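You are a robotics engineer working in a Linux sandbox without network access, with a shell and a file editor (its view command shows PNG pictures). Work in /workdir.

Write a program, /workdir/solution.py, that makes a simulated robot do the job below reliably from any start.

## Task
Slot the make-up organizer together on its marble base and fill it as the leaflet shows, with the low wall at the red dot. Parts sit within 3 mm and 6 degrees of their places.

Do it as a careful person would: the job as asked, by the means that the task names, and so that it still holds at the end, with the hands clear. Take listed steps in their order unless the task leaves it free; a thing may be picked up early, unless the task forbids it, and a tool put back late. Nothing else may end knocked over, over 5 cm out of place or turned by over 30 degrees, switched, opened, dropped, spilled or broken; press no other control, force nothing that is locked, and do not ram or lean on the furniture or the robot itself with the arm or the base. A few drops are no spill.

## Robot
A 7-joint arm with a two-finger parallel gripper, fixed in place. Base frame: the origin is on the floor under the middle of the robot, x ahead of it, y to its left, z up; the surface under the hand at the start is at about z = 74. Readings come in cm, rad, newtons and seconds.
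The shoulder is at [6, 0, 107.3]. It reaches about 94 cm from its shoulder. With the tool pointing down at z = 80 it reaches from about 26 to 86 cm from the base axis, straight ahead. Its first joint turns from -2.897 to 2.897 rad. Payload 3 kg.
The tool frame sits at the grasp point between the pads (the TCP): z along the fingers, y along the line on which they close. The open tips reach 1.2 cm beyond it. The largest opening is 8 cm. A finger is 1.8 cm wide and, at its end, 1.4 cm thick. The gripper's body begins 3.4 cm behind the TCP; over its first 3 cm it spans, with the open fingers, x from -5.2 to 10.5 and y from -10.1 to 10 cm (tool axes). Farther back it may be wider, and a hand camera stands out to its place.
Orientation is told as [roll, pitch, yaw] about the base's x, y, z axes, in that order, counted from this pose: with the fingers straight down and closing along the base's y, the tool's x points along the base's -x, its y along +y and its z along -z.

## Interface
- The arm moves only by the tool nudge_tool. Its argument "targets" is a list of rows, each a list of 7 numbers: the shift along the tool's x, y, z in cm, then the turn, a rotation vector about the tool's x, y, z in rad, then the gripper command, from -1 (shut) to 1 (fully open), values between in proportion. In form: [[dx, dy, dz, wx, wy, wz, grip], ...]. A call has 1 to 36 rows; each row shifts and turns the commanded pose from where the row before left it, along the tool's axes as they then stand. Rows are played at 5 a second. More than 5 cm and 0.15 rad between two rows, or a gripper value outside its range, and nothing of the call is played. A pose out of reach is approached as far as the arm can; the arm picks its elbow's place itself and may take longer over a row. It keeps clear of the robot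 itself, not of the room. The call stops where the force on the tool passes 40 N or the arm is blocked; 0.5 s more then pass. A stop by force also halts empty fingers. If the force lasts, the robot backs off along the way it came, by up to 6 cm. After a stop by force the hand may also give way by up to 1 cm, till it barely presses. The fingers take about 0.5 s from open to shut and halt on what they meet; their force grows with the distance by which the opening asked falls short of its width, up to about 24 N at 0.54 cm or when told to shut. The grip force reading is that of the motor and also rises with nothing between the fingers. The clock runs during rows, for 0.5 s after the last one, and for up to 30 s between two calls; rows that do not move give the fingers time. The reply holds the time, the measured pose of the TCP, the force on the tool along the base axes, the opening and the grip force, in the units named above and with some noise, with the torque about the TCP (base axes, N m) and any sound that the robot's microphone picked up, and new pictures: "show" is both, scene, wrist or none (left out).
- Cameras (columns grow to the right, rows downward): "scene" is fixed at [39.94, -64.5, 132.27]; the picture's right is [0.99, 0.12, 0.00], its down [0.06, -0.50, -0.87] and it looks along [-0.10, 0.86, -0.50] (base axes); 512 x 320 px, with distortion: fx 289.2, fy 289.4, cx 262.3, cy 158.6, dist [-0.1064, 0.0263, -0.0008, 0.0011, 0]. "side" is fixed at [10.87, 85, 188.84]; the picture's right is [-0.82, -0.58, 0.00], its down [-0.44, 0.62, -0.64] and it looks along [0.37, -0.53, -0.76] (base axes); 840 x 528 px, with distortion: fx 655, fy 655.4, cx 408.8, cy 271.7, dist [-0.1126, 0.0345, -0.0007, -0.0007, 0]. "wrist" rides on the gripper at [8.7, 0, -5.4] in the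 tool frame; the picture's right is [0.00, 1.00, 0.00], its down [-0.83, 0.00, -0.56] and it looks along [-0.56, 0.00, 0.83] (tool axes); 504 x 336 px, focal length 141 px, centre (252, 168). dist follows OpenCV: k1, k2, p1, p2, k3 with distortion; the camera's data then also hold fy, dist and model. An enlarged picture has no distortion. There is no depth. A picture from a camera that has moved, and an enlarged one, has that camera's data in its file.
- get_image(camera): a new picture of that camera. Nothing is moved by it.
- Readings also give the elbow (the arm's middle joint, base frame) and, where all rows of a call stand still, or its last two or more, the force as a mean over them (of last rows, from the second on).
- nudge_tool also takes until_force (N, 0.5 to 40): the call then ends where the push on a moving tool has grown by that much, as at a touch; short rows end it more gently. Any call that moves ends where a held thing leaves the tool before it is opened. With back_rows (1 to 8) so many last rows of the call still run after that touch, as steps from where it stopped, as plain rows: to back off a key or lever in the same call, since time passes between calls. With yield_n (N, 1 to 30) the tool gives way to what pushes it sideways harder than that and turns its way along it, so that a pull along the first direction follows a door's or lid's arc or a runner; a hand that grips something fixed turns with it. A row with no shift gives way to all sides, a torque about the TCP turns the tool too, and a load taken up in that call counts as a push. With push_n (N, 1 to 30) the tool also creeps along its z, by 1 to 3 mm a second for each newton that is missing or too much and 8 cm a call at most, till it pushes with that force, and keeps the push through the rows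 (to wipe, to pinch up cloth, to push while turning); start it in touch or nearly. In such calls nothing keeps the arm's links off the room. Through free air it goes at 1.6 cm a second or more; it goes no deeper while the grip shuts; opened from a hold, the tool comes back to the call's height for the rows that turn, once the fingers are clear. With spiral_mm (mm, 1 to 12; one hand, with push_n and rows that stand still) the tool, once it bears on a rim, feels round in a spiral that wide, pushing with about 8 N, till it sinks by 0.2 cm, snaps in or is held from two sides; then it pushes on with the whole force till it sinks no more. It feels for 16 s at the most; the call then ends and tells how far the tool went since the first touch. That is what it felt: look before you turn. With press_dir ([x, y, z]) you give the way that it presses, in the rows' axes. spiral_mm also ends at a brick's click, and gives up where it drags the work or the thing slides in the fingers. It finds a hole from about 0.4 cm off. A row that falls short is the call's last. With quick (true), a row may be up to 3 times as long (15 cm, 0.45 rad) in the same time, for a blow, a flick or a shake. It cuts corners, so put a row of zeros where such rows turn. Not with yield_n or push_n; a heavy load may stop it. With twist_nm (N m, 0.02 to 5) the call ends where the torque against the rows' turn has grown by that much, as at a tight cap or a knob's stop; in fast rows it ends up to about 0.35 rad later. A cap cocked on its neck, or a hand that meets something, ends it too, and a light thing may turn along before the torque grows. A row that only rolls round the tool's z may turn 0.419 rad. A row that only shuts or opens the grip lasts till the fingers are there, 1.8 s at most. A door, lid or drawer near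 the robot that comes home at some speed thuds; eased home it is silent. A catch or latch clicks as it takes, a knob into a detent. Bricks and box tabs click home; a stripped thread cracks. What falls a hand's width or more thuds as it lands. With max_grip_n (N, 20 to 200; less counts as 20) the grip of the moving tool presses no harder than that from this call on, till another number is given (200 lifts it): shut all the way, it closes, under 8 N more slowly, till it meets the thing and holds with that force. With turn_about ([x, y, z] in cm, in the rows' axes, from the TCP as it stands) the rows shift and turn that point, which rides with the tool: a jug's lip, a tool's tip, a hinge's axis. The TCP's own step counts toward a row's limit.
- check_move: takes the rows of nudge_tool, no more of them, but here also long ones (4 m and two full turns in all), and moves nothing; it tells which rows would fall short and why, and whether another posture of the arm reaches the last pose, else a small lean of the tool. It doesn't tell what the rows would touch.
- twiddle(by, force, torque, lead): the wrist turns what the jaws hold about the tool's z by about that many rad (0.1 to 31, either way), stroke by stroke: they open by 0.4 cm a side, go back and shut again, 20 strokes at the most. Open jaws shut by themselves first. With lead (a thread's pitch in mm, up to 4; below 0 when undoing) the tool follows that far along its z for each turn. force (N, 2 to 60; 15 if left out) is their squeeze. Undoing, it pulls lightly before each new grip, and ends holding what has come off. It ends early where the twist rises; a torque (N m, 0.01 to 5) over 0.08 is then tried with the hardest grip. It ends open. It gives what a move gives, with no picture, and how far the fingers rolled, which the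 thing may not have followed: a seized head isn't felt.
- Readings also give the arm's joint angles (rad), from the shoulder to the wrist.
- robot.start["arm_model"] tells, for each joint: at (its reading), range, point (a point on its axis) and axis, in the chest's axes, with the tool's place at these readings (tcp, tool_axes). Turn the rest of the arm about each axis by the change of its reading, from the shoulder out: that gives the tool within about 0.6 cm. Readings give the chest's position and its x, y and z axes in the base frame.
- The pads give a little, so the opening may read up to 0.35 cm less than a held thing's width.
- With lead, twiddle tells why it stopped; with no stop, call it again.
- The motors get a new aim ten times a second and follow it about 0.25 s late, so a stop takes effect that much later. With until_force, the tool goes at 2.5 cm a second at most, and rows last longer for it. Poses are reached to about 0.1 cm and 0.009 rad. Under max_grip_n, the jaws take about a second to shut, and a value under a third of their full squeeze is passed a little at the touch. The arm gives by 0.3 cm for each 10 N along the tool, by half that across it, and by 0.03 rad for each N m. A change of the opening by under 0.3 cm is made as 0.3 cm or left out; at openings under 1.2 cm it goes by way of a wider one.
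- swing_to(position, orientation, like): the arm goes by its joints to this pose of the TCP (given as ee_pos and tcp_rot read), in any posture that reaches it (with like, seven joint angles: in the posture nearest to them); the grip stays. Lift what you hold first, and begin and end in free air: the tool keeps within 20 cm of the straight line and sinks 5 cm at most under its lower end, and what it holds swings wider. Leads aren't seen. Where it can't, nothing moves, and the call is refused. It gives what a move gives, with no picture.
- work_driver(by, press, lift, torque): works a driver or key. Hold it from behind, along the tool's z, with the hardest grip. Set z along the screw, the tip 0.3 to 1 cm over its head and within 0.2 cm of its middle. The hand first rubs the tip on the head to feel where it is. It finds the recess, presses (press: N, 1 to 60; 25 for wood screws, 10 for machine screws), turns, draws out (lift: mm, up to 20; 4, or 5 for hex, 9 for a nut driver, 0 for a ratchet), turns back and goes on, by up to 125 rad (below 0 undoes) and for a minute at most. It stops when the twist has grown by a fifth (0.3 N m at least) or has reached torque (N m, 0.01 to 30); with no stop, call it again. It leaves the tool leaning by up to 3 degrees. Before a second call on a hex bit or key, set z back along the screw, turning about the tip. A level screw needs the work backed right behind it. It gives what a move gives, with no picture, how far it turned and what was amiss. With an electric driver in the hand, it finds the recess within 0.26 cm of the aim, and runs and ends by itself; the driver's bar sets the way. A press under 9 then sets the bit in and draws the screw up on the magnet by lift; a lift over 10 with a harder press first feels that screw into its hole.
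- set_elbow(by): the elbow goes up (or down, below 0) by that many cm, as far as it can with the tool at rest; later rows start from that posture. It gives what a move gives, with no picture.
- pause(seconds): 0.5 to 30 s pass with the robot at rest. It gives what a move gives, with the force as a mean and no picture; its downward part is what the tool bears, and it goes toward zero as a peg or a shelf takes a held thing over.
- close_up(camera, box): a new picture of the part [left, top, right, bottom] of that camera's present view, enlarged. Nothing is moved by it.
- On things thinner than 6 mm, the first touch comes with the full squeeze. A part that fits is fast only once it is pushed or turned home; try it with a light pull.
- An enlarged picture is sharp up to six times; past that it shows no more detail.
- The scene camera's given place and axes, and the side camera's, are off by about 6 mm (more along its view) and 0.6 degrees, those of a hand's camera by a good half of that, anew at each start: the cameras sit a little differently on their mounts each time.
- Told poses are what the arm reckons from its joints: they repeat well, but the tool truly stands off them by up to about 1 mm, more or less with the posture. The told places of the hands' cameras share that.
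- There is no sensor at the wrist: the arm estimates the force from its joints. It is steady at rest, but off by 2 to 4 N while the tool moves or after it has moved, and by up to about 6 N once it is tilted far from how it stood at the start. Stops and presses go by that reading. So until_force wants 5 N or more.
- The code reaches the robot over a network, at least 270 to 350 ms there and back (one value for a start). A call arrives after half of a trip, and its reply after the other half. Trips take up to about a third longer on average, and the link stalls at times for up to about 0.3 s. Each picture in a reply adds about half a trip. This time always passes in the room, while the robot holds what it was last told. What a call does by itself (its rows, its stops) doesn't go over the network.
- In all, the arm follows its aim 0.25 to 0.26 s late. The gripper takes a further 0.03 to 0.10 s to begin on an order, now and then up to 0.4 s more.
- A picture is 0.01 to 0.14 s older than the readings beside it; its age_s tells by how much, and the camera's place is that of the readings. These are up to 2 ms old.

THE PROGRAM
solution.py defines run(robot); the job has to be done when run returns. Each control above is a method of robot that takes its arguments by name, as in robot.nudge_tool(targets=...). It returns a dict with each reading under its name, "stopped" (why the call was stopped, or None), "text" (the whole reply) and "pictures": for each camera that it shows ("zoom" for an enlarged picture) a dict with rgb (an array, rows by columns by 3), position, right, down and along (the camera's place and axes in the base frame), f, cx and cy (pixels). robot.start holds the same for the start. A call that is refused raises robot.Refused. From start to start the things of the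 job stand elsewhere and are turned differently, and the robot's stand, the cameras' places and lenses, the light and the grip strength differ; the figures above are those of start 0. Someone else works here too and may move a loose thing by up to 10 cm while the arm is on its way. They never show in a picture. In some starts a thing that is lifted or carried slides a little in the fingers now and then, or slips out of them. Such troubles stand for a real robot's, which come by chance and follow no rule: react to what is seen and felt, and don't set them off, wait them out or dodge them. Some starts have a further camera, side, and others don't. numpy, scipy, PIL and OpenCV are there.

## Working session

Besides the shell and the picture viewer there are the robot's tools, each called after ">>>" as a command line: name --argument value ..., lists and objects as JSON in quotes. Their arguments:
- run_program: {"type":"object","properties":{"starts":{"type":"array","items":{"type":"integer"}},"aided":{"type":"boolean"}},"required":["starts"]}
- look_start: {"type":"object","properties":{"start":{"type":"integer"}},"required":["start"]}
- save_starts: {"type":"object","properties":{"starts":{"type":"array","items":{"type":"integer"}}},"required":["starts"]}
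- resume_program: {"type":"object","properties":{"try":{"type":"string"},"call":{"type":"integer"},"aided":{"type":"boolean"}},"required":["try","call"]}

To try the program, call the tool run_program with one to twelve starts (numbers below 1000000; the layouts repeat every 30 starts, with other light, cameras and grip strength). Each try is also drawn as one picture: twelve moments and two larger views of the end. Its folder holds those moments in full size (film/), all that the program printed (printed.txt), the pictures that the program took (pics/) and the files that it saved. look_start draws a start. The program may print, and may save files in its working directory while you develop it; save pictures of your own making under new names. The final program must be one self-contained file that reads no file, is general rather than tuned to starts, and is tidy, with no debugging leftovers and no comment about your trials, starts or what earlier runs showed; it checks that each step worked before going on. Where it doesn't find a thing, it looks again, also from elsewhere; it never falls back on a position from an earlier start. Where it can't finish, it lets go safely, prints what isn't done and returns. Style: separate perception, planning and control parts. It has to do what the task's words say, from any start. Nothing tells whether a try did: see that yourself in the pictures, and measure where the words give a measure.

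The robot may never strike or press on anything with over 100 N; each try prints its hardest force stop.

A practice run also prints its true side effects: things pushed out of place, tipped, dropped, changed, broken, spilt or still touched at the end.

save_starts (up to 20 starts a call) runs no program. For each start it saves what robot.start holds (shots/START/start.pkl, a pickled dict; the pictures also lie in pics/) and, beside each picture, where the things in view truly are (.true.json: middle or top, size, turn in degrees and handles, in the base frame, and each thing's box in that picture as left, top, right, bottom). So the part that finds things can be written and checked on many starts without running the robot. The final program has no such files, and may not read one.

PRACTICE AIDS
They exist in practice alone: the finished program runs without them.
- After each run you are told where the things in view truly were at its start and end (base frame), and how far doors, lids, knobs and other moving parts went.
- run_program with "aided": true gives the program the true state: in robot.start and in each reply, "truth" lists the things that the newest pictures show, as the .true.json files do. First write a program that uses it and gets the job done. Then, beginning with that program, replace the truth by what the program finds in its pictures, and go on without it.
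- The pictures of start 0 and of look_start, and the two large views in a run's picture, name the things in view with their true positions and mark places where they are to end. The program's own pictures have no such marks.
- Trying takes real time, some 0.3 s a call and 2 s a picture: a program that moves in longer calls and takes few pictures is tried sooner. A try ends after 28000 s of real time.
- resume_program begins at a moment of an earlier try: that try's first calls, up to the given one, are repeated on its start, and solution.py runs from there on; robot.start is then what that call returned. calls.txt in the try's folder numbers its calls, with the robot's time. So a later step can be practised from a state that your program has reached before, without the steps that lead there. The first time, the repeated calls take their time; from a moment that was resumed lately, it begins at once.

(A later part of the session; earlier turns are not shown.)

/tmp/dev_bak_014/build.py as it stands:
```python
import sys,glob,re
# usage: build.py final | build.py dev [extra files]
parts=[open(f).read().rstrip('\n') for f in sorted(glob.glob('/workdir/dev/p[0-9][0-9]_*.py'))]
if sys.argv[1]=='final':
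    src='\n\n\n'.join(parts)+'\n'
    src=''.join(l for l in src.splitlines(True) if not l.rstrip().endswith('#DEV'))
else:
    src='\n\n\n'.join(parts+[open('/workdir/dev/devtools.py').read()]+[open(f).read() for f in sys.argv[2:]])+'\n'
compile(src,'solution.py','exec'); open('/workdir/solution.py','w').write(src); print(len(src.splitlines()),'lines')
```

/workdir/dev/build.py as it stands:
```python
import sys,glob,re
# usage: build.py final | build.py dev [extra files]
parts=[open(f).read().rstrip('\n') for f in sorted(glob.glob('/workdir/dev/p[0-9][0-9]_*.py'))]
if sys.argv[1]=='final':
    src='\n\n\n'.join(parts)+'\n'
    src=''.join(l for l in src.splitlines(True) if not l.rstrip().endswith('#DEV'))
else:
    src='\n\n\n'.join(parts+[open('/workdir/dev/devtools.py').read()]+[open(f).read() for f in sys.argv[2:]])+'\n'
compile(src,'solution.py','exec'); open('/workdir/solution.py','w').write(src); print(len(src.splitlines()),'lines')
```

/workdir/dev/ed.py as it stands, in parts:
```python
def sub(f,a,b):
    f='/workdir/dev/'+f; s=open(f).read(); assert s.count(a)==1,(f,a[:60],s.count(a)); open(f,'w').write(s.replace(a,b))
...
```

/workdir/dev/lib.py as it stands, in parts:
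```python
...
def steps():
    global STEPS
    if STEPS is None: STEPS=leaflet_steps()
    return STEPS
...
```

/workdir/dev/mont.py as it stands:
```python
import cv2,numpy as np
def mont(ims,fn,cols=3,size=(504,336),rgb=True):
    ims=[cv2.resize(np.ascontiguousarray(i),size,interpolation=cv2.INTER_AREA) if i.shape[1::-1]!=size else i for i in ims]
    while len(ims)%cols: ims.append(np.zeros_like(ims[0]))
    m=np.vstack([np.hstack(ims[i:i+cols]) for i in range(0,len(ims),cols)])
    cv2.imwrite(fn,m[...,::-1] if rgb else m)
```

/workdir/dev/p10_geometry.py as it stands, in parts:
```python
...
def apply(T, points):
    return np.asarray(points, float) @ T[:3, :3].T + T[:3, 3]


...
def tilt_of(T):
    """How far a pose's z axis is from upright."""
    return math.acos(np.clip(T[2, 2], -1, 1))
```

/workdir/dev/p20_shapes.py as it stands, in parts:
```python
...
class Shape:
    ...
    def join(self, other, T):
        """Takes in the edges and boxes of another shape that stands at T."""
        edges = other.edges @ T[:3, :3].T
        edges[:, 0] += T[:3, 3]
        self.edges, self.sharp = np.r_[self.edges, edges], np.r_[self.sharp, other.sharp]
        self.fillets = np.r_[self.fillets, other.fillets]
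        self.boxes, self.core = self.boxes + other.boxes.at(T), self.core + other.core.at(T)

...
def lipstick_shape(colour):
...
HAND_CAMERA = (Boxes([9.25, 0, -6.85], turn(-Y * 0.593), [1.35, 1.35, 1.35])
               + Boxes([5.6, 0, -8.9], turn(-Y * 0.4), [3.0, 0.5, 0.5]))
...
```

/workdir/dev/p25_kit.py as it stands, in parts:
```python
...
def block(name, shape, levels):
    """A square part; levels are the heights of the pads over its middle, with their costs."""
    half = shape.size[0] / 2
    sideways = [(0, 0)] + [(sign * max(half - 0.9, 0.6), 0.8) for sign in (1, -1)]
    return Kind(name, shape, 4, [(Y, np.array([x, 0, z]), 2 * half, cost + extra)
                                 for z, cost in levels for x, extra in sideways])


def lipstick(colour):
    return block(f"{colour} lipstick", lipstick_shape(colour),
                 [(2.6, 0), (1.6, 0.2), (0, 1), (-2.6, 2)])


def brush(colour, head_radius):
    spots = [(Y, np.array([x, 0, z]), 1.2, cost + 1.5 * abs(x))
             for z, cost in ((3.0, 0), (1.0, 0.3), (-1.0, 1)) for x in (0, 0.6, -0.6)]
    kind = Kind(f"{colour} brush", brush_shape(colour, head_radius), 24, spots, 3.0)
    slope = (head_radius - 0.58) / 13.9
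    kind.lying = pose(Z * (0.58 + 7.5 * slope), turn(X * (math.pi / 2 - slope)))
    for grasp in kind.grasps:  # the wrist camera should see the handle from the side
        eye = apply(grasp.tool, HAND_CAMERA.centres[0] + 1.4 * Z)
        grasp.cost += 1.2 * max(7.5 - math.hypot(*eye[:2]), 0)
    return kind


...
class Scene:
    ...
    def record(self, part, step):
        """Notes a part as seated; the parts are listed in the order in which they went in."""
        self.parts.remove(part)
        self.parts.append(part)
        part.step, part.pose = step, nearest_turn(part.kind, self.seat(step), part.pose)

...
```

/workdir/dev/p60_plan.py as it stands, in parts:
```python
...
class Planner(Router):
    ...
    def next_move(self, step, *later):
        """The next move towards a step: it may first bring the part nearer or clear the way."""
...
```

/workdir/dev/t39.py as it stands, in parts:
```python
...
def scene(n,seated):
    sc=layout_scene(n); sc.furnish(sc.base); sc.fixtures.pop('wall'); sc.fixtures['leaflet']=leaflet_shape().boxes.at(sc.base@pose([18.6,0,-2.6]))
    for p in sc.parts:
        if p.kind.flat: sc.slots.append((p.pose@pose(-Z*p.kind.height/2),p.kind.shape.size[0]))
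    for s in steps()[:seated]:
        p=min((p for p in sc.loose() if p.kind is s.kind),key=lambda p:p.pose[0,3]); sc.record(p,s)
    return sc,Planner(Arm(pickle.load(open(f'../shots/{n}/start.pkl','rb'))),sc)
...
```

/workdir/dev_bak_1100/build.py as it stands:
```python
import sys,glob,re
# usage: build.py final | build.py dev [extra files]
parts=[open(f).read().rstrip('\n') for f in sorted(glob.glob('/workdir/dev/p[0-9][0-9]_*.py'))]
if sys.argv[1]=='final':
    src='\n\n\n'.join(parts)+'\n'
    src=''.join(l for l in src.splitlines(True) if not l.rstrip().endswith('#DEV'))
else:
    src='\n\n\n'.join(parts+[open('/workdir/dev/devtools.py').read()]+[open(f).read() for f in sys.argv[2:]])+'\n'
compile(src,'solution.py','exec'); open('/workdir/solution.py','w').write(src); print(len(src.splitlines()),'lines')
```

```bash
cd /workdir/dev; export OMP_NUM_THREADS=1 OPENBLAS_NUM_THREADS=1; python3 - <<'E'
from ed import sub
sub('p25_kit.py','''def lipstick(colour):
    return block(f"{colour} lipstick", lipstick_shape(colour),
                 [(2.6, 0), (1.6, 0.2), (0, 1), (-2.6, 2)])
''','''def seen_from_aside(kind, distance):
    """Makes those grasps dearer that put the wrist camera within a distance of a part's axis.

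    Seen end on, a slim part could swing between the fingers without showing it.
    """
    for grasp in kind.grasps:
        eye = apply(grasp.tool, HAND_CAMERA.centres[0] + 1.4 * Z)
        grasp.cost += 1.2 * max(distance - math.hypot(*eye[:2]), 0)
    return kind


def lipstick(colour):
    return seen_from_aside(block(f"{colour} lipstick", lipstick_shape(colour),
                                 [(2.6, 0), (1.6, 0.2), (0, 1), (-2.6, 2)]), 3.5)
''')
sub('p25_kit.py','''    for grasp in kind.grasps:  # the wrist camera should see the handle from the side
        eye = apply(grasp.tool, HAND_CAMERA.centres[0] + 1.4 * Z)
        grasp.cost += 1.2 * max(7.5 - math.hypot(*eye[:2]), 0)
    return kind
''','''    return seen_from_aside(kind, 7.5)
''')
E
python3 build.py dev; head -30 t39.py t41.py t42.py t45.py t46.py t48.py | cut -c1-200
```

```text
2850 lines
==> t39.py <==
# scenes rebuilt by hand from run 020
from lib import *
def scene(n,seated):
    sc=layout_scene(n); sc.furnish(sc.base); sc.fixtures.pop('wall'); sc.fixtures['leaflet']=leaflet_shape().boxes.at(sc.base@pose([18.6,0,-2.6]))
    for p in sc.parts:
        if p.kind.flat: sc.slots.append((p.pose@pose(-Z*p.kind.height/2),p.kind.shape.size[0]))
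    for s in steps()[:seated]:
        p=min((p for p in sc.loose() if p.kind is s.kind),key=lambda p:p.pose[0,3]); sc.record(p,s)
    return sc,Planner(Arm(pickle.load(open(f'../shots/{n}/start.pkl','rb'))),sc)
def play(sc,pl,p):
    for k in range(7):
        step=next((s for s in steps() if not sc.seated(s)))
        t0=time.time(); m=pl.next_move(step)
        if not m: print('    FAIL %.0fs'%(time.time()-t0)); break
        print('   ','*' if m.part is p else ' ',m.part.kind.name,'seat' if m.step else 'aside','edge' if m.grasp.edgewise else '','rough %.2f'%gap_between(m.part.pose,nearest_turn(m.part.kind,m.take.g
        m.part.pose=m.leave.goal.pose; m.part.handy=tilt_of(m.part.pose)<.1
        if m.step:
            sc.record(m.part,step)
            if m.part is p: break
if __name__=='__main__':
    sc,pl=scene(14,6); p=[p for p in sc.loose() if p.kind.flat][0]
    for s in (1,-1):
        p.pose=pose([72.0,17.35,77.55],turn(Z*math.radians(-10))@turn(X*s*math.radians(34))); print(p.boxes.gap(sc.obstacles(p)))
        if p.boxes.gap(sc.obstacles(p))>-.6: play(sc,pl,p); break
    sc,pl=scene(3,3); p=min([p for p in sc.loose() if p.kind.flat],key=lambda p:p.pose[0,3])
    low=sc.seated(steps()[2]); low.step=None; low.pose=turned_about(low.pose,low.pose[:3,3]-1.5*Z,Y*.17)
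    for yaw,s in itertools.product((-55,),(1,-1)):
        p.pose=pose([58.95,24.5,76.8],turn(Z*math.radians(yaw))@turn(X*s*math.radians(128))); print(p.boxes.gap(sc.obstacles(p)))
        if p.boxes.gap(sc.obstacles(p))>-.7: play(sc,pl,p); break

==> t41.py <==
# Monte Carlo: a part dropped near the organizer; is there a plan?
from t39 import *
import lib
lib.LOG=lambda *a:None
def trial(seed):
    rng=np.random.default_rng(seed); n=int(rng.integers(30)); k=int(rng.choice([0,1,2,3,4,5,6]+list(range(7,18))*2))
    sc,pl=scene(n,k); step=steps()[k]; kind=step.kind
    p=min((p for p in sc.loose() if p.kind is kind),key=lambda p:np.hypot(*p.pose[:2,3]))
    src=p.pose[:3,3]; 
    for q in sc.loose():
        if q.kind is kind and q is not p: sc.parts.remove(q)
    while True:
        u=rng.uniform(.3,1); c=src*(1-u)+sc.seat(step)[:3,3]*u+rng.normal(0,5,3); c[2]=sc.floor(c)
        st=pose(Z*kind.height/2) if (not kind.flat and not kind.round and rng.random()<.25) else kind.lying
        p.pose=pose(c,turn(Z*rng.uniform(0,7)))@st
        if p.boxes.gap(sc.obstacles(p))>-.15 and (sc.floor(p.boxes.corners())==c[2]).mean()>.6: break
    out=[]; t0=time.time(); c0=p.pose[:3,3]-sc.base[:3,3]
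    for i in range(7):
        m=pl.next_move(step)
        if not m: out.append('FAIL'); break
        if isinstance(m,Push): out.append('PUSH%s(%.0f)'%((m.result-p.pose)[:2,3].round(),m.cost)); p.pose=m.result; p.pose[2,3]-=p.boxes.corners()[:,2].min()-sc.floor(p.boxes.corners()).max(); contin
        out.append(('' if m.part is p else m.part.kind.name[:4])+('seat' if m.step else '>')+('~' if m.take.goal.actual is not None else ''))
        m.part.pose=m.leave.goal.pose; m.part.handy=tilt_of(m.part.pose)<.1
        if m.step: break
    else: out.append('LOOP')
    print(seed,'L%d'%n,k,kind.name,c0[:2].round(),'%.0fs'%(time.time()-t0),*out,flush=True)
    return sc,pl,p,step
if __name__=='__main__':
    for s in range(int(sys.argv[1]),int(sys.argv[2])): trial(s)

==> t42.py <==
from t39 import *
for run,n,k in (('021',205,0),('021',187,1)):
    sc,_,D=drop_scene(n,run,'s*noway.pkl',k); pl=Planner(Arm(pickle.load(open(f'../shots/{n%30}/start.pkl','rb'))),sc)
    step=next(s for s in steps() if not sc.seated(s)); t0=time.time(); m=pl.next_move(*steps()[steps().index(step):]); print(n,"%.0fs"%(time.time()-t0),m and ((m.part.pose[:3,3],m.result[:3,3],m.start
F=pickle.load(open('fallen.pkl','rb'))
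for n in (4,14):
    sc,kind,D=drop_scene(n); T,Ps=F[n]; p=Part(kind,T); sc.parts.append(p); pl=Planner(Arm(pickle.load(open(f'../shots/{n}/start.pkl','rb'))),sc)
    t0=time.time(); m=pl.shoving(p);  print(n,'%.0fs'%(time.time()-t0),m and (m.part.pose[:3,3],m.result[:3,3],m.start,m.end[:3,3],m.cost))

==> t45.py <==
from t39 import *
import lib
lib.LOG=lambda *a:None
def make(seed):
    rng=np.random.default_rng(seed); n=int(rng.integers(30)); k=int(rng.choice([0,1,2,3,4,5,6]+list(range(7,18))*2))
    sc,pl=scene(n,k); step=steps()[k]; kind=step.kind
    p=min((p for p in sc.loose() if p.kind is kind),key=lambda p:np.hypot(*p.pose[:2,3]))
    src=p.pose[:3,3]; 
    for q in sc.loose():
        if q.kind is kind and q is not p: sc.parts.remove(q)
    while True:
        u=rng.uniform(.3,1); c=src*(1-u)+sc.seat(step)[:3,3]*u+rng.normal(0,5,3); c[2]=sc.floor(c)
        st=pose(Z*kind.height/2) if (not kind.flat and not kind.round and rng.random()<.25) else kind.lying
        p.pose=pose(c,turn(Z*rng.uniform(0,7)))@st
        if p.boxes.gap(sc.obstacles(p))>-.15 and (sc.floor(p.boxes.corners())==c[2]).mean()>.6: break
    return sc,pl,p,step
def topview(sc,p,extra=()):
    im=np.full((500,420,3),255,np.uint8); o=sc.base[:3,3]
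    def dr(b,col):
        for c,a,h in zip(b.centres,b.axes,b.halves):
            P=c+box_corners(-h,h)@a.T; u=np.c_[210-(P[:,1]-o[1]+10)*5,250-(P[:,0]-o[0])*5]
            cv2.polylines(im,[cv2.convexHull(u.astype('i4'))],True,col,1)
    dr(sc.obstacles(p),(0,0,0)); dr(p.boxes,(0,0,255))
    for b in extra: dr(b,(255,0,0))
    return im
if __name__=='__main__':
    ims=[]
    for s in (4,16,45,51,64,29,53,36,65,31):
        sc,pl,p,step=make(s); ims.append(topview(sc,p)); cv2.putText(ims[-1],'%d %s %s'%(s,p.kind.name,sc.base[:2,3].round()),(5,20),0,.6,(0,0,0))
    cv2.imwrite('/workdir/pics/a.png',np.vstack([np.hstack(ims[:5]),np.hstack(ims[5:])])[:, :])

==> t46.py <==
from t45 import *
for s in map(int,sys.argv[1:]):
    sc,pl,p,step=make(s); ims=[]
    for i in range(4):
        t0=time.time(); m=pl.shoving(p) if i==0 else pl.next_move(step)
        if not isinstance(m,Push): print(s,p.kind.name,'end',m and (m.part.kind.name,m.step is not None),'%.0fs'%(time.time()-t0),flush=True); break
        print(s,p.kind.name,'push',(m.result-p.pose)[:2,3].round(),'stroke %.1f'%gap_between(m.start,m.end)[0],'x',m.start[:3,0],'z',m.start[:3,2],'%.1f'%m.cost,'%.0fs'%(time.time()-t0),flush=True); p

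==> t48.py <==
from t39 import *
import lib
lib.LOG=lambda *a:None
seen=set()
for n in range(30):
    sc,pl=scene(n,16); key=tuple(sc.base[:2,3].round())
    if key in seen: continue
    seen.add(key)
    for k in (16,17):
        step=steps()[k]; t0=time.time(); m=pl.next_move(step)
        print(n,key,step.kind.name,m.step is not None,m.grasp.tool[:3,3],'cam up' if m.grasp.tool[2,0]>0 else 'cam down','tilts %.0f %.0f'%tuple(180-math.degrees(tilt_of(d.tool)) for d in (m.take,m.le
        sc.record(m.part,step)
```

```bash
cd /workdir/dev; export OMP_NUM_THREADS=1 OPENBLAS_NUM_THREADS=1
cat > t49.py <<'E'
from t39 import *
import lib
lib.LOG=lambda *a:None
for n in range(int(sys.argv[1]),30,2):
    sc,pl=scene(n,13); out=[]
    for k in (13,14,15):
        step=steps()[k]
        for i in range(6):
            m=pl.next_move(*steps()[k:])
            if not m or isinstance(m,Push): out.append('FAIL' if not m else 'PUSH'); break
            eye=apply(m.grasp.tool,HAND_CAMERA.centres[0]+1.4*Z)
            out.append('%s%s %.0f/%.0f e%.1f c%.1f'%(m.part.kind.name[:3],'' if m.step else '>',*(180-math.degrees(tilt_of(d.tool)) for d in (m.take,m.leave)),math.hypot(*eye[:2]),m.take.cost+m.leave.cost))
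            m.part.pose=m.leave.goal.pose; m.part.handy=tilt_of(m.part.pose)<.1
            if m.step: sc.record(m.part,step); break
    print(n,' | '.join(out),flush=True)
E
(timeout 560 python3 t49.py 0 > /tmp/a0 2>&1 &  timeout 560 python3 t49.py 1 > /tmp/a1 2>&1; wait); sort -n /tmp/a0 /tmp/a1
```

```text
0 red 0/0 e9.2 c0.0 | ora 8/8 e8.4 c0.6 | pur 0/0 e9.2 c0.1
1 red 0/0 e9.2 c0.0 | ora 0/0 e9.2 c0.1 | pur 0/0 e9.2 c0.1
2 red 0/0 e9.2 c0.0 | ora 0/0 e9.2 c0.1 | pur 37/53 e10.8 c4.2
3 red 8/8 e8.4 c0.3 | ora 37/53 e10.8 c4.9 | pur 0/0 e9.2 c0.1
4 red 30/30 e11.5 c1.9 | ora 45/45 e11.2 c7.0 | pur 22/22 e6.3 c1.1
5 red 30/30 e11.5 c2.2 | ora 0/0 e9.2 c0.1 | pur 0/0 e9.2 c0.1
6 red 0/0 e9.2 c0.0 | ora 0/0 e9.2 c0.1 | yel> 53/35 e10.8 c4.3 | tea> 45/42 e11.2 c4.4 | pur 60/60 e1.0 c11.0
7 red 0/0 e9.2 c0.0 | ora 15/15 e7.4 c0.7 | pur 0/0 e9.2 c0.1
8 red 0/0 e9.2 c0.0 | ora 8/8 e8.4 c0.4 | pur 0/0 e9.2 c0.1
9 red 0/0 e9.2 c0.0 | ora 0/0 e9.2 c0.1 | pur 8/8 e8.4 c0.4
10 red 0/0 e9.2 c0.0 | ora 0/0 e9.2 c0.1 | pur 0/0 e9.2 c0.1
11 yel> 53/35 e10.8 c4.3 | tea> 45/42 e11.2 c5.4 | red> 30/30 e10.9 c5.2 | red 0/0 e9.2 c0.0 | ora 0/0 e9.2 c0.1 | pur 0/0 e9.2 c0.3
12 red 0/0 e9.2 c0.0 | ora 0/0 e9.2 c0.5 | pur 0/0 e9.2 c0.2
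13 red 0/0 e9.2 c0.0 | ora 0/0 e9.2 c0.1 | pur 0/0 e9.2 c0.1
14 red 0/0 e9.2 c0.0 | ora 0/0 e9.2 c0.5 | pur 8/8 e8.4 c0.4
15 red 37/53 e10.8 c4.9 | ora 15/15 e10.4 c0.9 | pur 37/53 e10.8 c4.9
16 red 8/8 e8.4 c0.3 | ora 0/0 e9.2 c0.9 | pur 45/45 e11.2 c7.0
17 red 15/15 e7.4 c0.5 | ora 0/0 e8.7 c0.7 | pur 0/0 e9.2 c0.1
18 red 0/0 e9.2 c0.1 | ora 0/0 e9.2 c0.1 | pur 23/22 e6.3 c1.1
19 red 15/15 e7.4 c4.1 | ora 30/60 e10.2 c9.0 | pur 22/68 e9.5 c6.5
20 red 0/0 e9.2 c0.5 | ora 22/22 e10.7 c1.1 | pur 0/0 e9.2 c0.2
21 red 0/0 e9.2 c0.0 | ora> 23/22 e6.3 c3.8 | ora 0/0 e9.2 c0.1 | pur 22/22 e10.7 c1.0
22 red 8/8 e9.9 c0.1 | ora 0/0 e9.2 c0.1 | pur 0/0 e9.2 c0.1
23 red 0/0 e9.2 c0.5 | ora 8/8 e8.4 c0.7 | pur 0/0 e9.2 c0.1
24 red 0/0 e9.2 c0.0 | ora 15/15 e10.4 c0.9 | pur 0/0 e9.2 c0.1
25 red 0/0 e9.2 c0.2 | ora 45/45 e11.2 c4.6 | pur 22/22 e10.7 c1.6
26 red 15/15 e10.4 c1.1 | ora 8/8 e9.9 c2.1 | pur 0/0 e9.2 c0.1
27 red 0/0 e9.2 c0.0 | ora 0/0 e9.2 c0.1 | pur 0/0 e9.2 c0.1
28 red 0/0 e9.2 c0.0 | ora 0/0 e9.2 c0.1 | pur 15/15 e7.4 c0.8
29 red 15/15 e7.4 c0.5 | ora 0/0 e9.2 c0.1 | pur 0/0 e9.2 c0.1
```

```bash
cd /workdir/dev; export OMP_NUM_THREADS=1 OPENBLAS_NUM_THREADS=1; python3 build.py final; python3 lint.py; grep -nE "LOG|SHOW|DUMP|SCENE\(|#DEV|open\(|pickle|truth|imwrite|print\(" ../solution.py; sed -n 1,60p ../solution.py; grep -n "^# [A-Z]" ../solution.py | head -40
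```

```text
2789 lines
unused globals ['run']
unused members ['spread']
unknown members []
long lines 0
2786:        print(f"Stopped: {trouble}.")
2789:    print("Not done: " + ", ".join(undone) if undone else "The organizer is assembled and filled.")
"""Slots a make-up organizer together on its marble base and fills it as the leaflet shows.

The program first surveys the table with the wrist camera and fits models of the base, the
furniture and the parts to the pictures. Then it takes the leaflet's steps in order: it plans a
grasp and a way, picks the part up, measures how it sits in the fingers, feels it down into its
place and checks the result. Parts that have moved or fallen are looked for and taken up again.

The file holds, in this order: models, perception, planning, control and the job itself.
"""

import contextlib
import itertools
import math
from dataclasses import dataclass, replace

import cv2
import numpy as np
from scipy import ndimage
from scipy.linalg import block_diag
from scipy.spatial.transform import Rotation


# ======================================================================================
# Geometry helpers (poses are 4x4 matrices; lengths in cm, angles in rad)
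# ======================================================================================

X, Y, Z = np.eye(3)
TOOL_DOWN = np.diag([-1.0, 1.0, -1.0])


def turn(vector):
    return cv2.Rodrigues(np.asarray(vector, float))[0]


def turn_vector(matrix):
    return Rotation.from_matrix(matrix).as_rotvec()


def pose(position=(0, 0, 0), rotation=np.eye(3)):
    result = np.eye(4)
    result[:3, :3], result[:3, 3] = rotation, position
    return result


def inverse(T):
    return pose(-T[:3, :3].T @ T[:3, 3], T[:3, :3].T)


def apply(T, points):
    return np.asarray(points, float) @ T[:3, :3].T + T[:3, 3]


def shifted(T, offset):
    return pose(T[:3, 3] + offset, T[:3, :3])


def twisted(T, twist):
    """The pose shifted and turned about its own origin, along the outer axes."""
    return pose(T[:3, 3] + twist[:3], turn(twist[3:]) @ T[:3, :3])

24:# Geometry helpers (poses are 4x4 matrices; lengths in cm, angles in rad)
101:# Models of the parts and of the hand
314:# What is fixed to the table, from the middle of the base's top as it is first found.
470:# The kit: sorts of parts, ways to hold them, and the leaflet's steps
739:# Perception: pictures, and fitting a model's edges to them
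940:# Perception: the base, the cameras' true places and the furniture
1040:# Perception: finding parts by their colours, wherever and however they lie
1287:# Perception: finding a wall that has fallen, by its long straight edges
1410:# Perception: checking on parts whose place is roughly known
1537:# Planning: the arm's kinematics
1639:# Planning: postures of the arm and ways between them
1766:# Planning: grasps, places and moves of the parts
2146:# Control: the hand and its camera
2258:# Control: travelling and looking
2468:# Control: picking parts up and putting them in
2705:# The job
```

```bash
cd /workdir; grep -n "spread" solution.py; sed -n 2140,2470p solution.py
```

```text
161:        middle, spread = -start * pace, halves * np.abs(pace)
162:        enter, leave = (middle - spread).max(0), (middle + spread).min(0)
877:        self.spread = 0.5 + np.maximum(0.02, 0.3 * reach) * self.scale
891:    offset, weight, spread = (np.concatenate([getattr(match, name) for match in matches])
892:                              for name in ("offset", "weight", "spread"))
895:        miss = (offset - rows @ step) / spread
896:        weighted = rows.T * (0.3 * weight / spread ** 2 / (1 + miss ** 2))
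            lowest = part.kind.shape.boxes.at(turned).corners()[:, 2].min()
            goals.append(Goal(shifted(turned, spot - Z * lowest), cost=cost + 3 * lean @ lean))
        return goals


# ======================================================================================
# Control: the hand and its camera
# ======================================================================================

class Trouble(Exception):
    """A step went wrong in a way that another try may mend."""


class Hand:
    def __init__(self, robot):
        self.robot, self.arm = robot, Arm(robot.start)
        self.grip = min(robot.start["opening"] / 4 - 1, 1)
        self.held, self.in_hand = None, None  # a part, and its pose in the tool's frame
        self.note(robot.start)
        self.camera = Camera("wrist", robot.start["pictures"]["wrist"], self.tool)
        self.room_camera = Camera("scene", robot.start["pictures"]["scene"])

    def ask(self, control, **arguments):
        try:
            return control(**arguments)
        except self.robot.Refused as refusal:
            raise Trouble(f"the robot refused a call ({refusal})") from refusal

    def note(self, reply):
        rotation = Rotation.from_euler("xyz", reply["tcp_rot"]).as_matrix() @ TOOL_DOWN
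        self.tool, self.joints = pose(reply["ee_pos"], rotation), np.array(reply["joint angles"])
        self.opening, self.force = reply["opening"], np.array(reply["force"])
        self.stopped = reply.get("stopped")
        if self.held:
            self.held.pose = self.tool @ self.in_hand

    def hold(self, part, T):
        """Notes that a part, which is now at T, rides with the tool."""
        self.held, self.in_hand, part.pose = part, inverse(self.tool) @ T, T

    @property
    def load(self):
        """The boxes of the hand and of what it holds, in the tool's frame."""
        boxes = hand_boxes(self.opening)
        return boxes + self.held.kind.shape.boxes.at(self.in_hand) if self.held else boxes

    def rows(self, poses):
        steps = [inverse(A) @ B for A, B in zip([self.tool] + poses, poses)]
        return [[*step[:3, 3], *turn_vector(step[:3, :3]), self.grip] for step in steps]

    def play(self, rows, **options):
        """Plays rows of any number. Returns whether they all ran."""
        for first in range(0, len(rows), 36):
            targets = [[float(value) for value in row] for row in rows[first:first + 36]]
            self.note(self.ask(self.robot.nudge_tool, targets=targets, **options))
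            if self.stopped:
                return False
        return True

    def glide(self, T, step=1.5, **options):
        """Moves the tool in a straight line."""
        return self.play(self.rows(poses_between(self.tool, T, step)), **options)

    def shift(self, offset, step=1.5, **options):
        return self.glide(shifted(self.tool, offset), step, **options)

    def settle(self, T):
        """Goes as near to a pose close by as the arm's steps of 1 mm and half a degree allow."""
        for attempt in range(7):
            miss = twist_between(self.tool, T)
            if attempt < 4 and np.abs(miss[3:]).max() > 0.0058:
                moved = self.glide(T, 1.0)
            elif np.abs(miss[:3]).max() > 0.058:
                moved = self.shift(np.round(miss[:3], 1) * (np.abs(miss[:3]) > 0.058), 1.0)
            else:
                break
            if not moved:
                return False
        return True

    def swing(self, posture, splits=3):
        """Goes by the joints to a posture, in shorter stretches if the robot refuses the whole."""
        T = self.arm.tool(posture)
        orientation = Rotation.from_matrix(T[:3, :3] @ TOOL_DOWN).as_euler("xyz")
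        try:
            self.note(self.robot.swing_to(position=T[:3, 3].tolist(), like=posture.tolist(),
                                          orientation=orientation.tolist()))
        except self.robot.Refused:
            self.stopped = None
            return (splits > 0 and self.swing((self.joints + posture) / 2, splits - 1)
                    and self.swing(posture, splits - 1))
        return not self.stopped

    def open_to(self, opening):
        self.grip = float(np.clip(opening / 4 - 1, -1, 1))
        self.play([[0] * 6 + [self.grip]])

    def rest(self, seconds=0.5):
        self.note(self.robot.pause(seconds=seconds))

    def close_up(self, camera, box, robot):
        reply = self.ask(self.robot.close_up, camera=camera.name, box=box)
        return View(reply["pictures"]["zoom"], camera, robot)

    def picture(self, points, rows=215):
        """An enlarged view of the part of the wrist picture in which the points lie."""
        return self.close_up(self.camera, self.camera.box(apply(inverse(self.tool), points), rows),
                             (finger_boxes(self.opening) + HAND_BODY).at(self.tool))

    def room_picture(self, points):
        """The same from the camera that is fixed in the room."""
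        centres, radii = self.arm.balls(self.joints)
        links = Boxes(centres, [np.eye(3)] * len(radii), np.outer(radii, [0.9] * 3))
        return self.close_up(self.room_camera, self.room_camera.box(points),
                             links + hand_boxes(self.opening).grown(0.15).at(self.tool))


# ======================================================================================
# Control: travelling and looking
# ======================================================================================

class Scout:
    """Takes the camera about and keeps the scene up to date."""

    def __init__(self, hand, planner, steps):
        self.hand, self.planner, self.scene, self.steps = hand, planner, planner.scene, steps
        self.last_seen = []  # where parts went missing
        self.rounds = 0

    def travel(self, posture):
        """Goes to a posture, keeping the hand and what it holds clear of everything."""
        hand, obstacles = self.hand, self.scene.obstacles(self.hand.held)
        for _ in range(5):
            way = self.planner.route(hand.joints, posture, hand.load, obstacles)
            if way is None:
                hand.shift(self.planner.escape(hand.joints, hand.load, obstacles), 1.0,
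                           until_force=12)
                continue
            missed = next((q for q in way if not hand.swing(q)), None)
            if missed is None:
                return
            if hand.stopped:
                raise Trouble("the arm was stopped on its way")
            self.planner.refused.append(missed)
            if missed is posture:
                break
        raise Trouble("the arm found no way")

    def go_to(self, T, like):
        """Travels to a pose of the tool, in a posture like the given one."""
        posture, _ = self.planner.posture(T, self.scene.obstacles(self.hand.held), like, 8)
        if posture is None:
            raise Trouble("a pose is out of reach")
        self.travel(posture)
        shift, angle = gap_between(self.hand.tool, T)
        if (shift > 0.4 or angle > 0.03) and not self.hand.glide(T, 1.0, until_force=12):
            raise Trouble("the hand met something")
        self.hand.rest()

    def look(self, target, offset, points, swivel=0.0):
        """The view of these points from about this offset from a target, if it can be had."""
        posture = self.planner.viewpoint(self.hand.camera.mount, target, target + offset,
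                                         self.hand.joints, swivel)
        if posture is None:
            return []
        try:
            self.travel(posture)
        except Trouble:
            return []
        self.hand.rest()
        return [self.hand.picture(points)]

    def look_around(self, target, radius):
        """Views of a place from three sides, which differ from call to call."""
        self.rounds += 1
        bearing = math.atan2(target[1], target[0]) + 0.4 * (self.rounds % 3 - 1)
        points = target + box_corners([-radius, -radius, -2], [radius, radius, 6])
        scale = np.clip(0.55 + 0.025 * radius, 0.75, 1.05)
        offsets = times(scale * turn(Z * bearing), [[-15, -14, 32], [-15, 14, 32], [3, 0, 35]])
        return sum((self.look(target, offset, points) for offset in offsets), [])

    def find_base(self):
        """Finds the base, and with it the camera's true place on the hand and its tint."""
        hand, scene = self.hand, self.scene
        for y in (8, -20, 36, 0, 20):
            target = np.array([62, y, scene.table])
            area = target + box_corners([-32, -38, 0], [28, 38, 0])
            views = self.look(target, [-14, 0, 42], area)
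            if not views:
                continue
            T, share = best_fit(scene.base_shape, [spot_base(views[0], scene.table)], views,
                                expectation([2, 2, 0.05, 0.002, 0.002, 0.1]),
                                [1, 0.6, 0.3, 0.2], Boxes())
            if share < 0.25:
                continue
            fingers = [hand.picture(apply(hand.tool, box_corners(
                [-0.5, side * 3.8, -0.9], [1.2, side * 5.8, 1.5])), 288) for side in (1, -1)]
            outline, close = apply(T, box_corners([-9, -12, -2], [9, 12, 0])), []
            for offset, swivel in (([-3, 0, 27], 0), ([-17, 0, 22], 0),
                                   ([-4, -13, 24], 1.1), ([-4, 13, 24], -1.1)):
                close += self.look(T[:3, 3], offset, outline, swivel)
            T, share = calibrate_wrist(hand.camera, scene.base_shape, T, close,
                                       finger_shape(hand.opening), fingers,
                                       [1, 0.7, 0.5, 0.3, 0.2, 0.1, 0.06, 0.06])
            if share > 0.4 and len(close) > 2:
                scene.base, hand.camera.cast = T, colour_cast(T, close)
                return views
            hand.camera.error = np.eye(4)
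        raise Trouble("the base was not found")

    def find_walls(self, furniture):
        scene, views = self.scene, []
        centre = apply(furniture, np.mean(RACK_SLOTS, 0) + 3 * Z)
        for offset in ([-18, -3, 24], [-5, -14, 24], [2, -2, 26], [-16, 10, 24], [-10, -6, 28]):
            near = self.look(centre, offset, centre + box_corners([-14, -8, -3], [2, 8, 4]))
            if near:
                views += near + [self.hand.picture(centre + box_corners([2, -11, -3], [15, 11, 4]))]
            if len(views) >= 6:
                kinds = [step.kind for step in self.steps if step.kind.flat]
                found = find_walls(kinds, furniture, views, scene.obstacles())
                if len(found) == len(kinds):
                    break
        if len(views) >= 6:
            for kind, T in ((sighting.kind, sighting.pose) for sighting in found):
                scene.parts.append(Part(kind, T))
                scene.slots.append((T @ pose(-Z * kind.height / 2), kind.shape.size[0]))

    def zones(self, rows):
        return [apply(self.scene.base, [x, y, 0]) for k, y in enumerate(rows)
                for x in (-19, 16)[::1 - k % 2 * 2]]

    def survey(self):
        """Finds everything on the table, keeping high till that is done."""
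        scene = self.scene
        views = self.find_base()
        scene.furnish(scene.base)
        scene.fixtures["leaflet"] = leaflet_shape().boxes.grown([3, 6, 1]).at(
            scene.base @ pose([19, 0, -2.6]))
        outline, from_room = apply(scene.base, box_corners([-11, -14, -2], [11, 14, 0])), []
        for zone in self.zones((-2, -40)):
            views += self.look_around(zone, 19)
            from_room.append(self.hand.room_picture(outline))
        calibrate_fixed(self.hand.room_camera, scene.base_shape, scene.base, from_room)
        self.hand.room_camera.cast = colour_cast(scene.base, from_room)
        furniture = find_furniture(scene.base, views)
        scene.furnish(furniture)
        leaflet, seen = find_leaflet(furniture, views)
        if seen > 0.25:
            scene.fixtures["leaflet"] = leaflet_shape().boxes.at(leaflet)
        self.find_walls(furniture)
        self.collect(views, *scene.region(apply(scene.base, [0, -20, 0]), 45))

    def missing(self):
        kinds = [step.kind for step in self.steps]
        for part in self.scene.parts:
            kinds.remove(part.kind)
        return kinds

    def add(self, sighting):
        self.scene.parts.append(Part(sighting.kind, sighting.pose))

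    def collect(self, views, low, high):
        """Adds the missing parts that these views show in a region, or in their places."""
        scene = self.scene
        for step in self.steps:
            if step.kind in self.missing() and scene.open_for(step):
                for sighting in find_seated(step, views, scene):
                    self.add(sighting)
        while True:
            walls = [kind for kind in self.missing() if kind.flat]
            others = [kind for kind in self.missing() if not kind.flat]
            found = (find_parts(others, views, scene, low, high)
                     or find_fallen_wall(walls, views, scene, low, high))
            if not found:
                break
            for sighting in found:
                self.add(sighting)
        scene.take_stock(self.steps)

    def lose(self, part):
        self.scene.parts.remove(part)
        self.last_seen.append(part.pose[:3, 3])

    def review(self, views, near=()):
        """Measures anew the parts that the views show well, and drops those that have gone.

        Walls and seated parts need a close look, unless they have plainly moved.
        """
        scene = self.scene
        for part in list(scene.parts):
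            if part is self.hand.held or scene.locked(part):
                continue
            cover, guided = scene.obstacles(part), part.step or part.kind.flat
            clear = clear_views(part, views, cover, 0.12 if part.step else 0.4)
            if len(clear) < 2:
                continue
            sighting = sight_again(part, clear, scene)
            if guided and part not in near and not plainly_moved(part, sighting, clear, cover):
                continue
            if not (sighting.convincing or sighting.possible and guided):
                self.lose(part)
            elif not (part.step and scene.in_place(part.kind, sighting.pose, part.step)):
                part.pose, part.step = sighting.pose, None
        scene.take_stock(self.steps)

    def examine(self, place, radius=10):
        """Has a close look from three sides at the parts around a place."""
        views = self.look_around(place, radius)
        self.review(views, [part for part in self.scene.parts
                            if part.boxes.distance(place) < radius - 2])

    def search(self):
        """Looks for missing parts: where they were last seen, then all over the table."""
        places = [(place, radius) for radius in (13, 21) for place in self.last_seen]
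        known = list(self.scene.parts)
        for place, radius in places + [(zone, 19) for zone in self.zones((-40, -2, 38))]:
            if not self.missing():
                break
            place = np.r_[place[:2], self.scene.table + 3]
            views = self.look_around(place, radius)
            self.review(views)
            self.collect(views, *self.scene.region(place, radius + 4))
        self.last_seen = []
        for part in [part for part in self.scene.parts if part not in known]:
            self.examine(part.pose[:3, 3], 12)


# ======================================================================================
# Control: picking parts up and putting them in
# ======================================================================================
```

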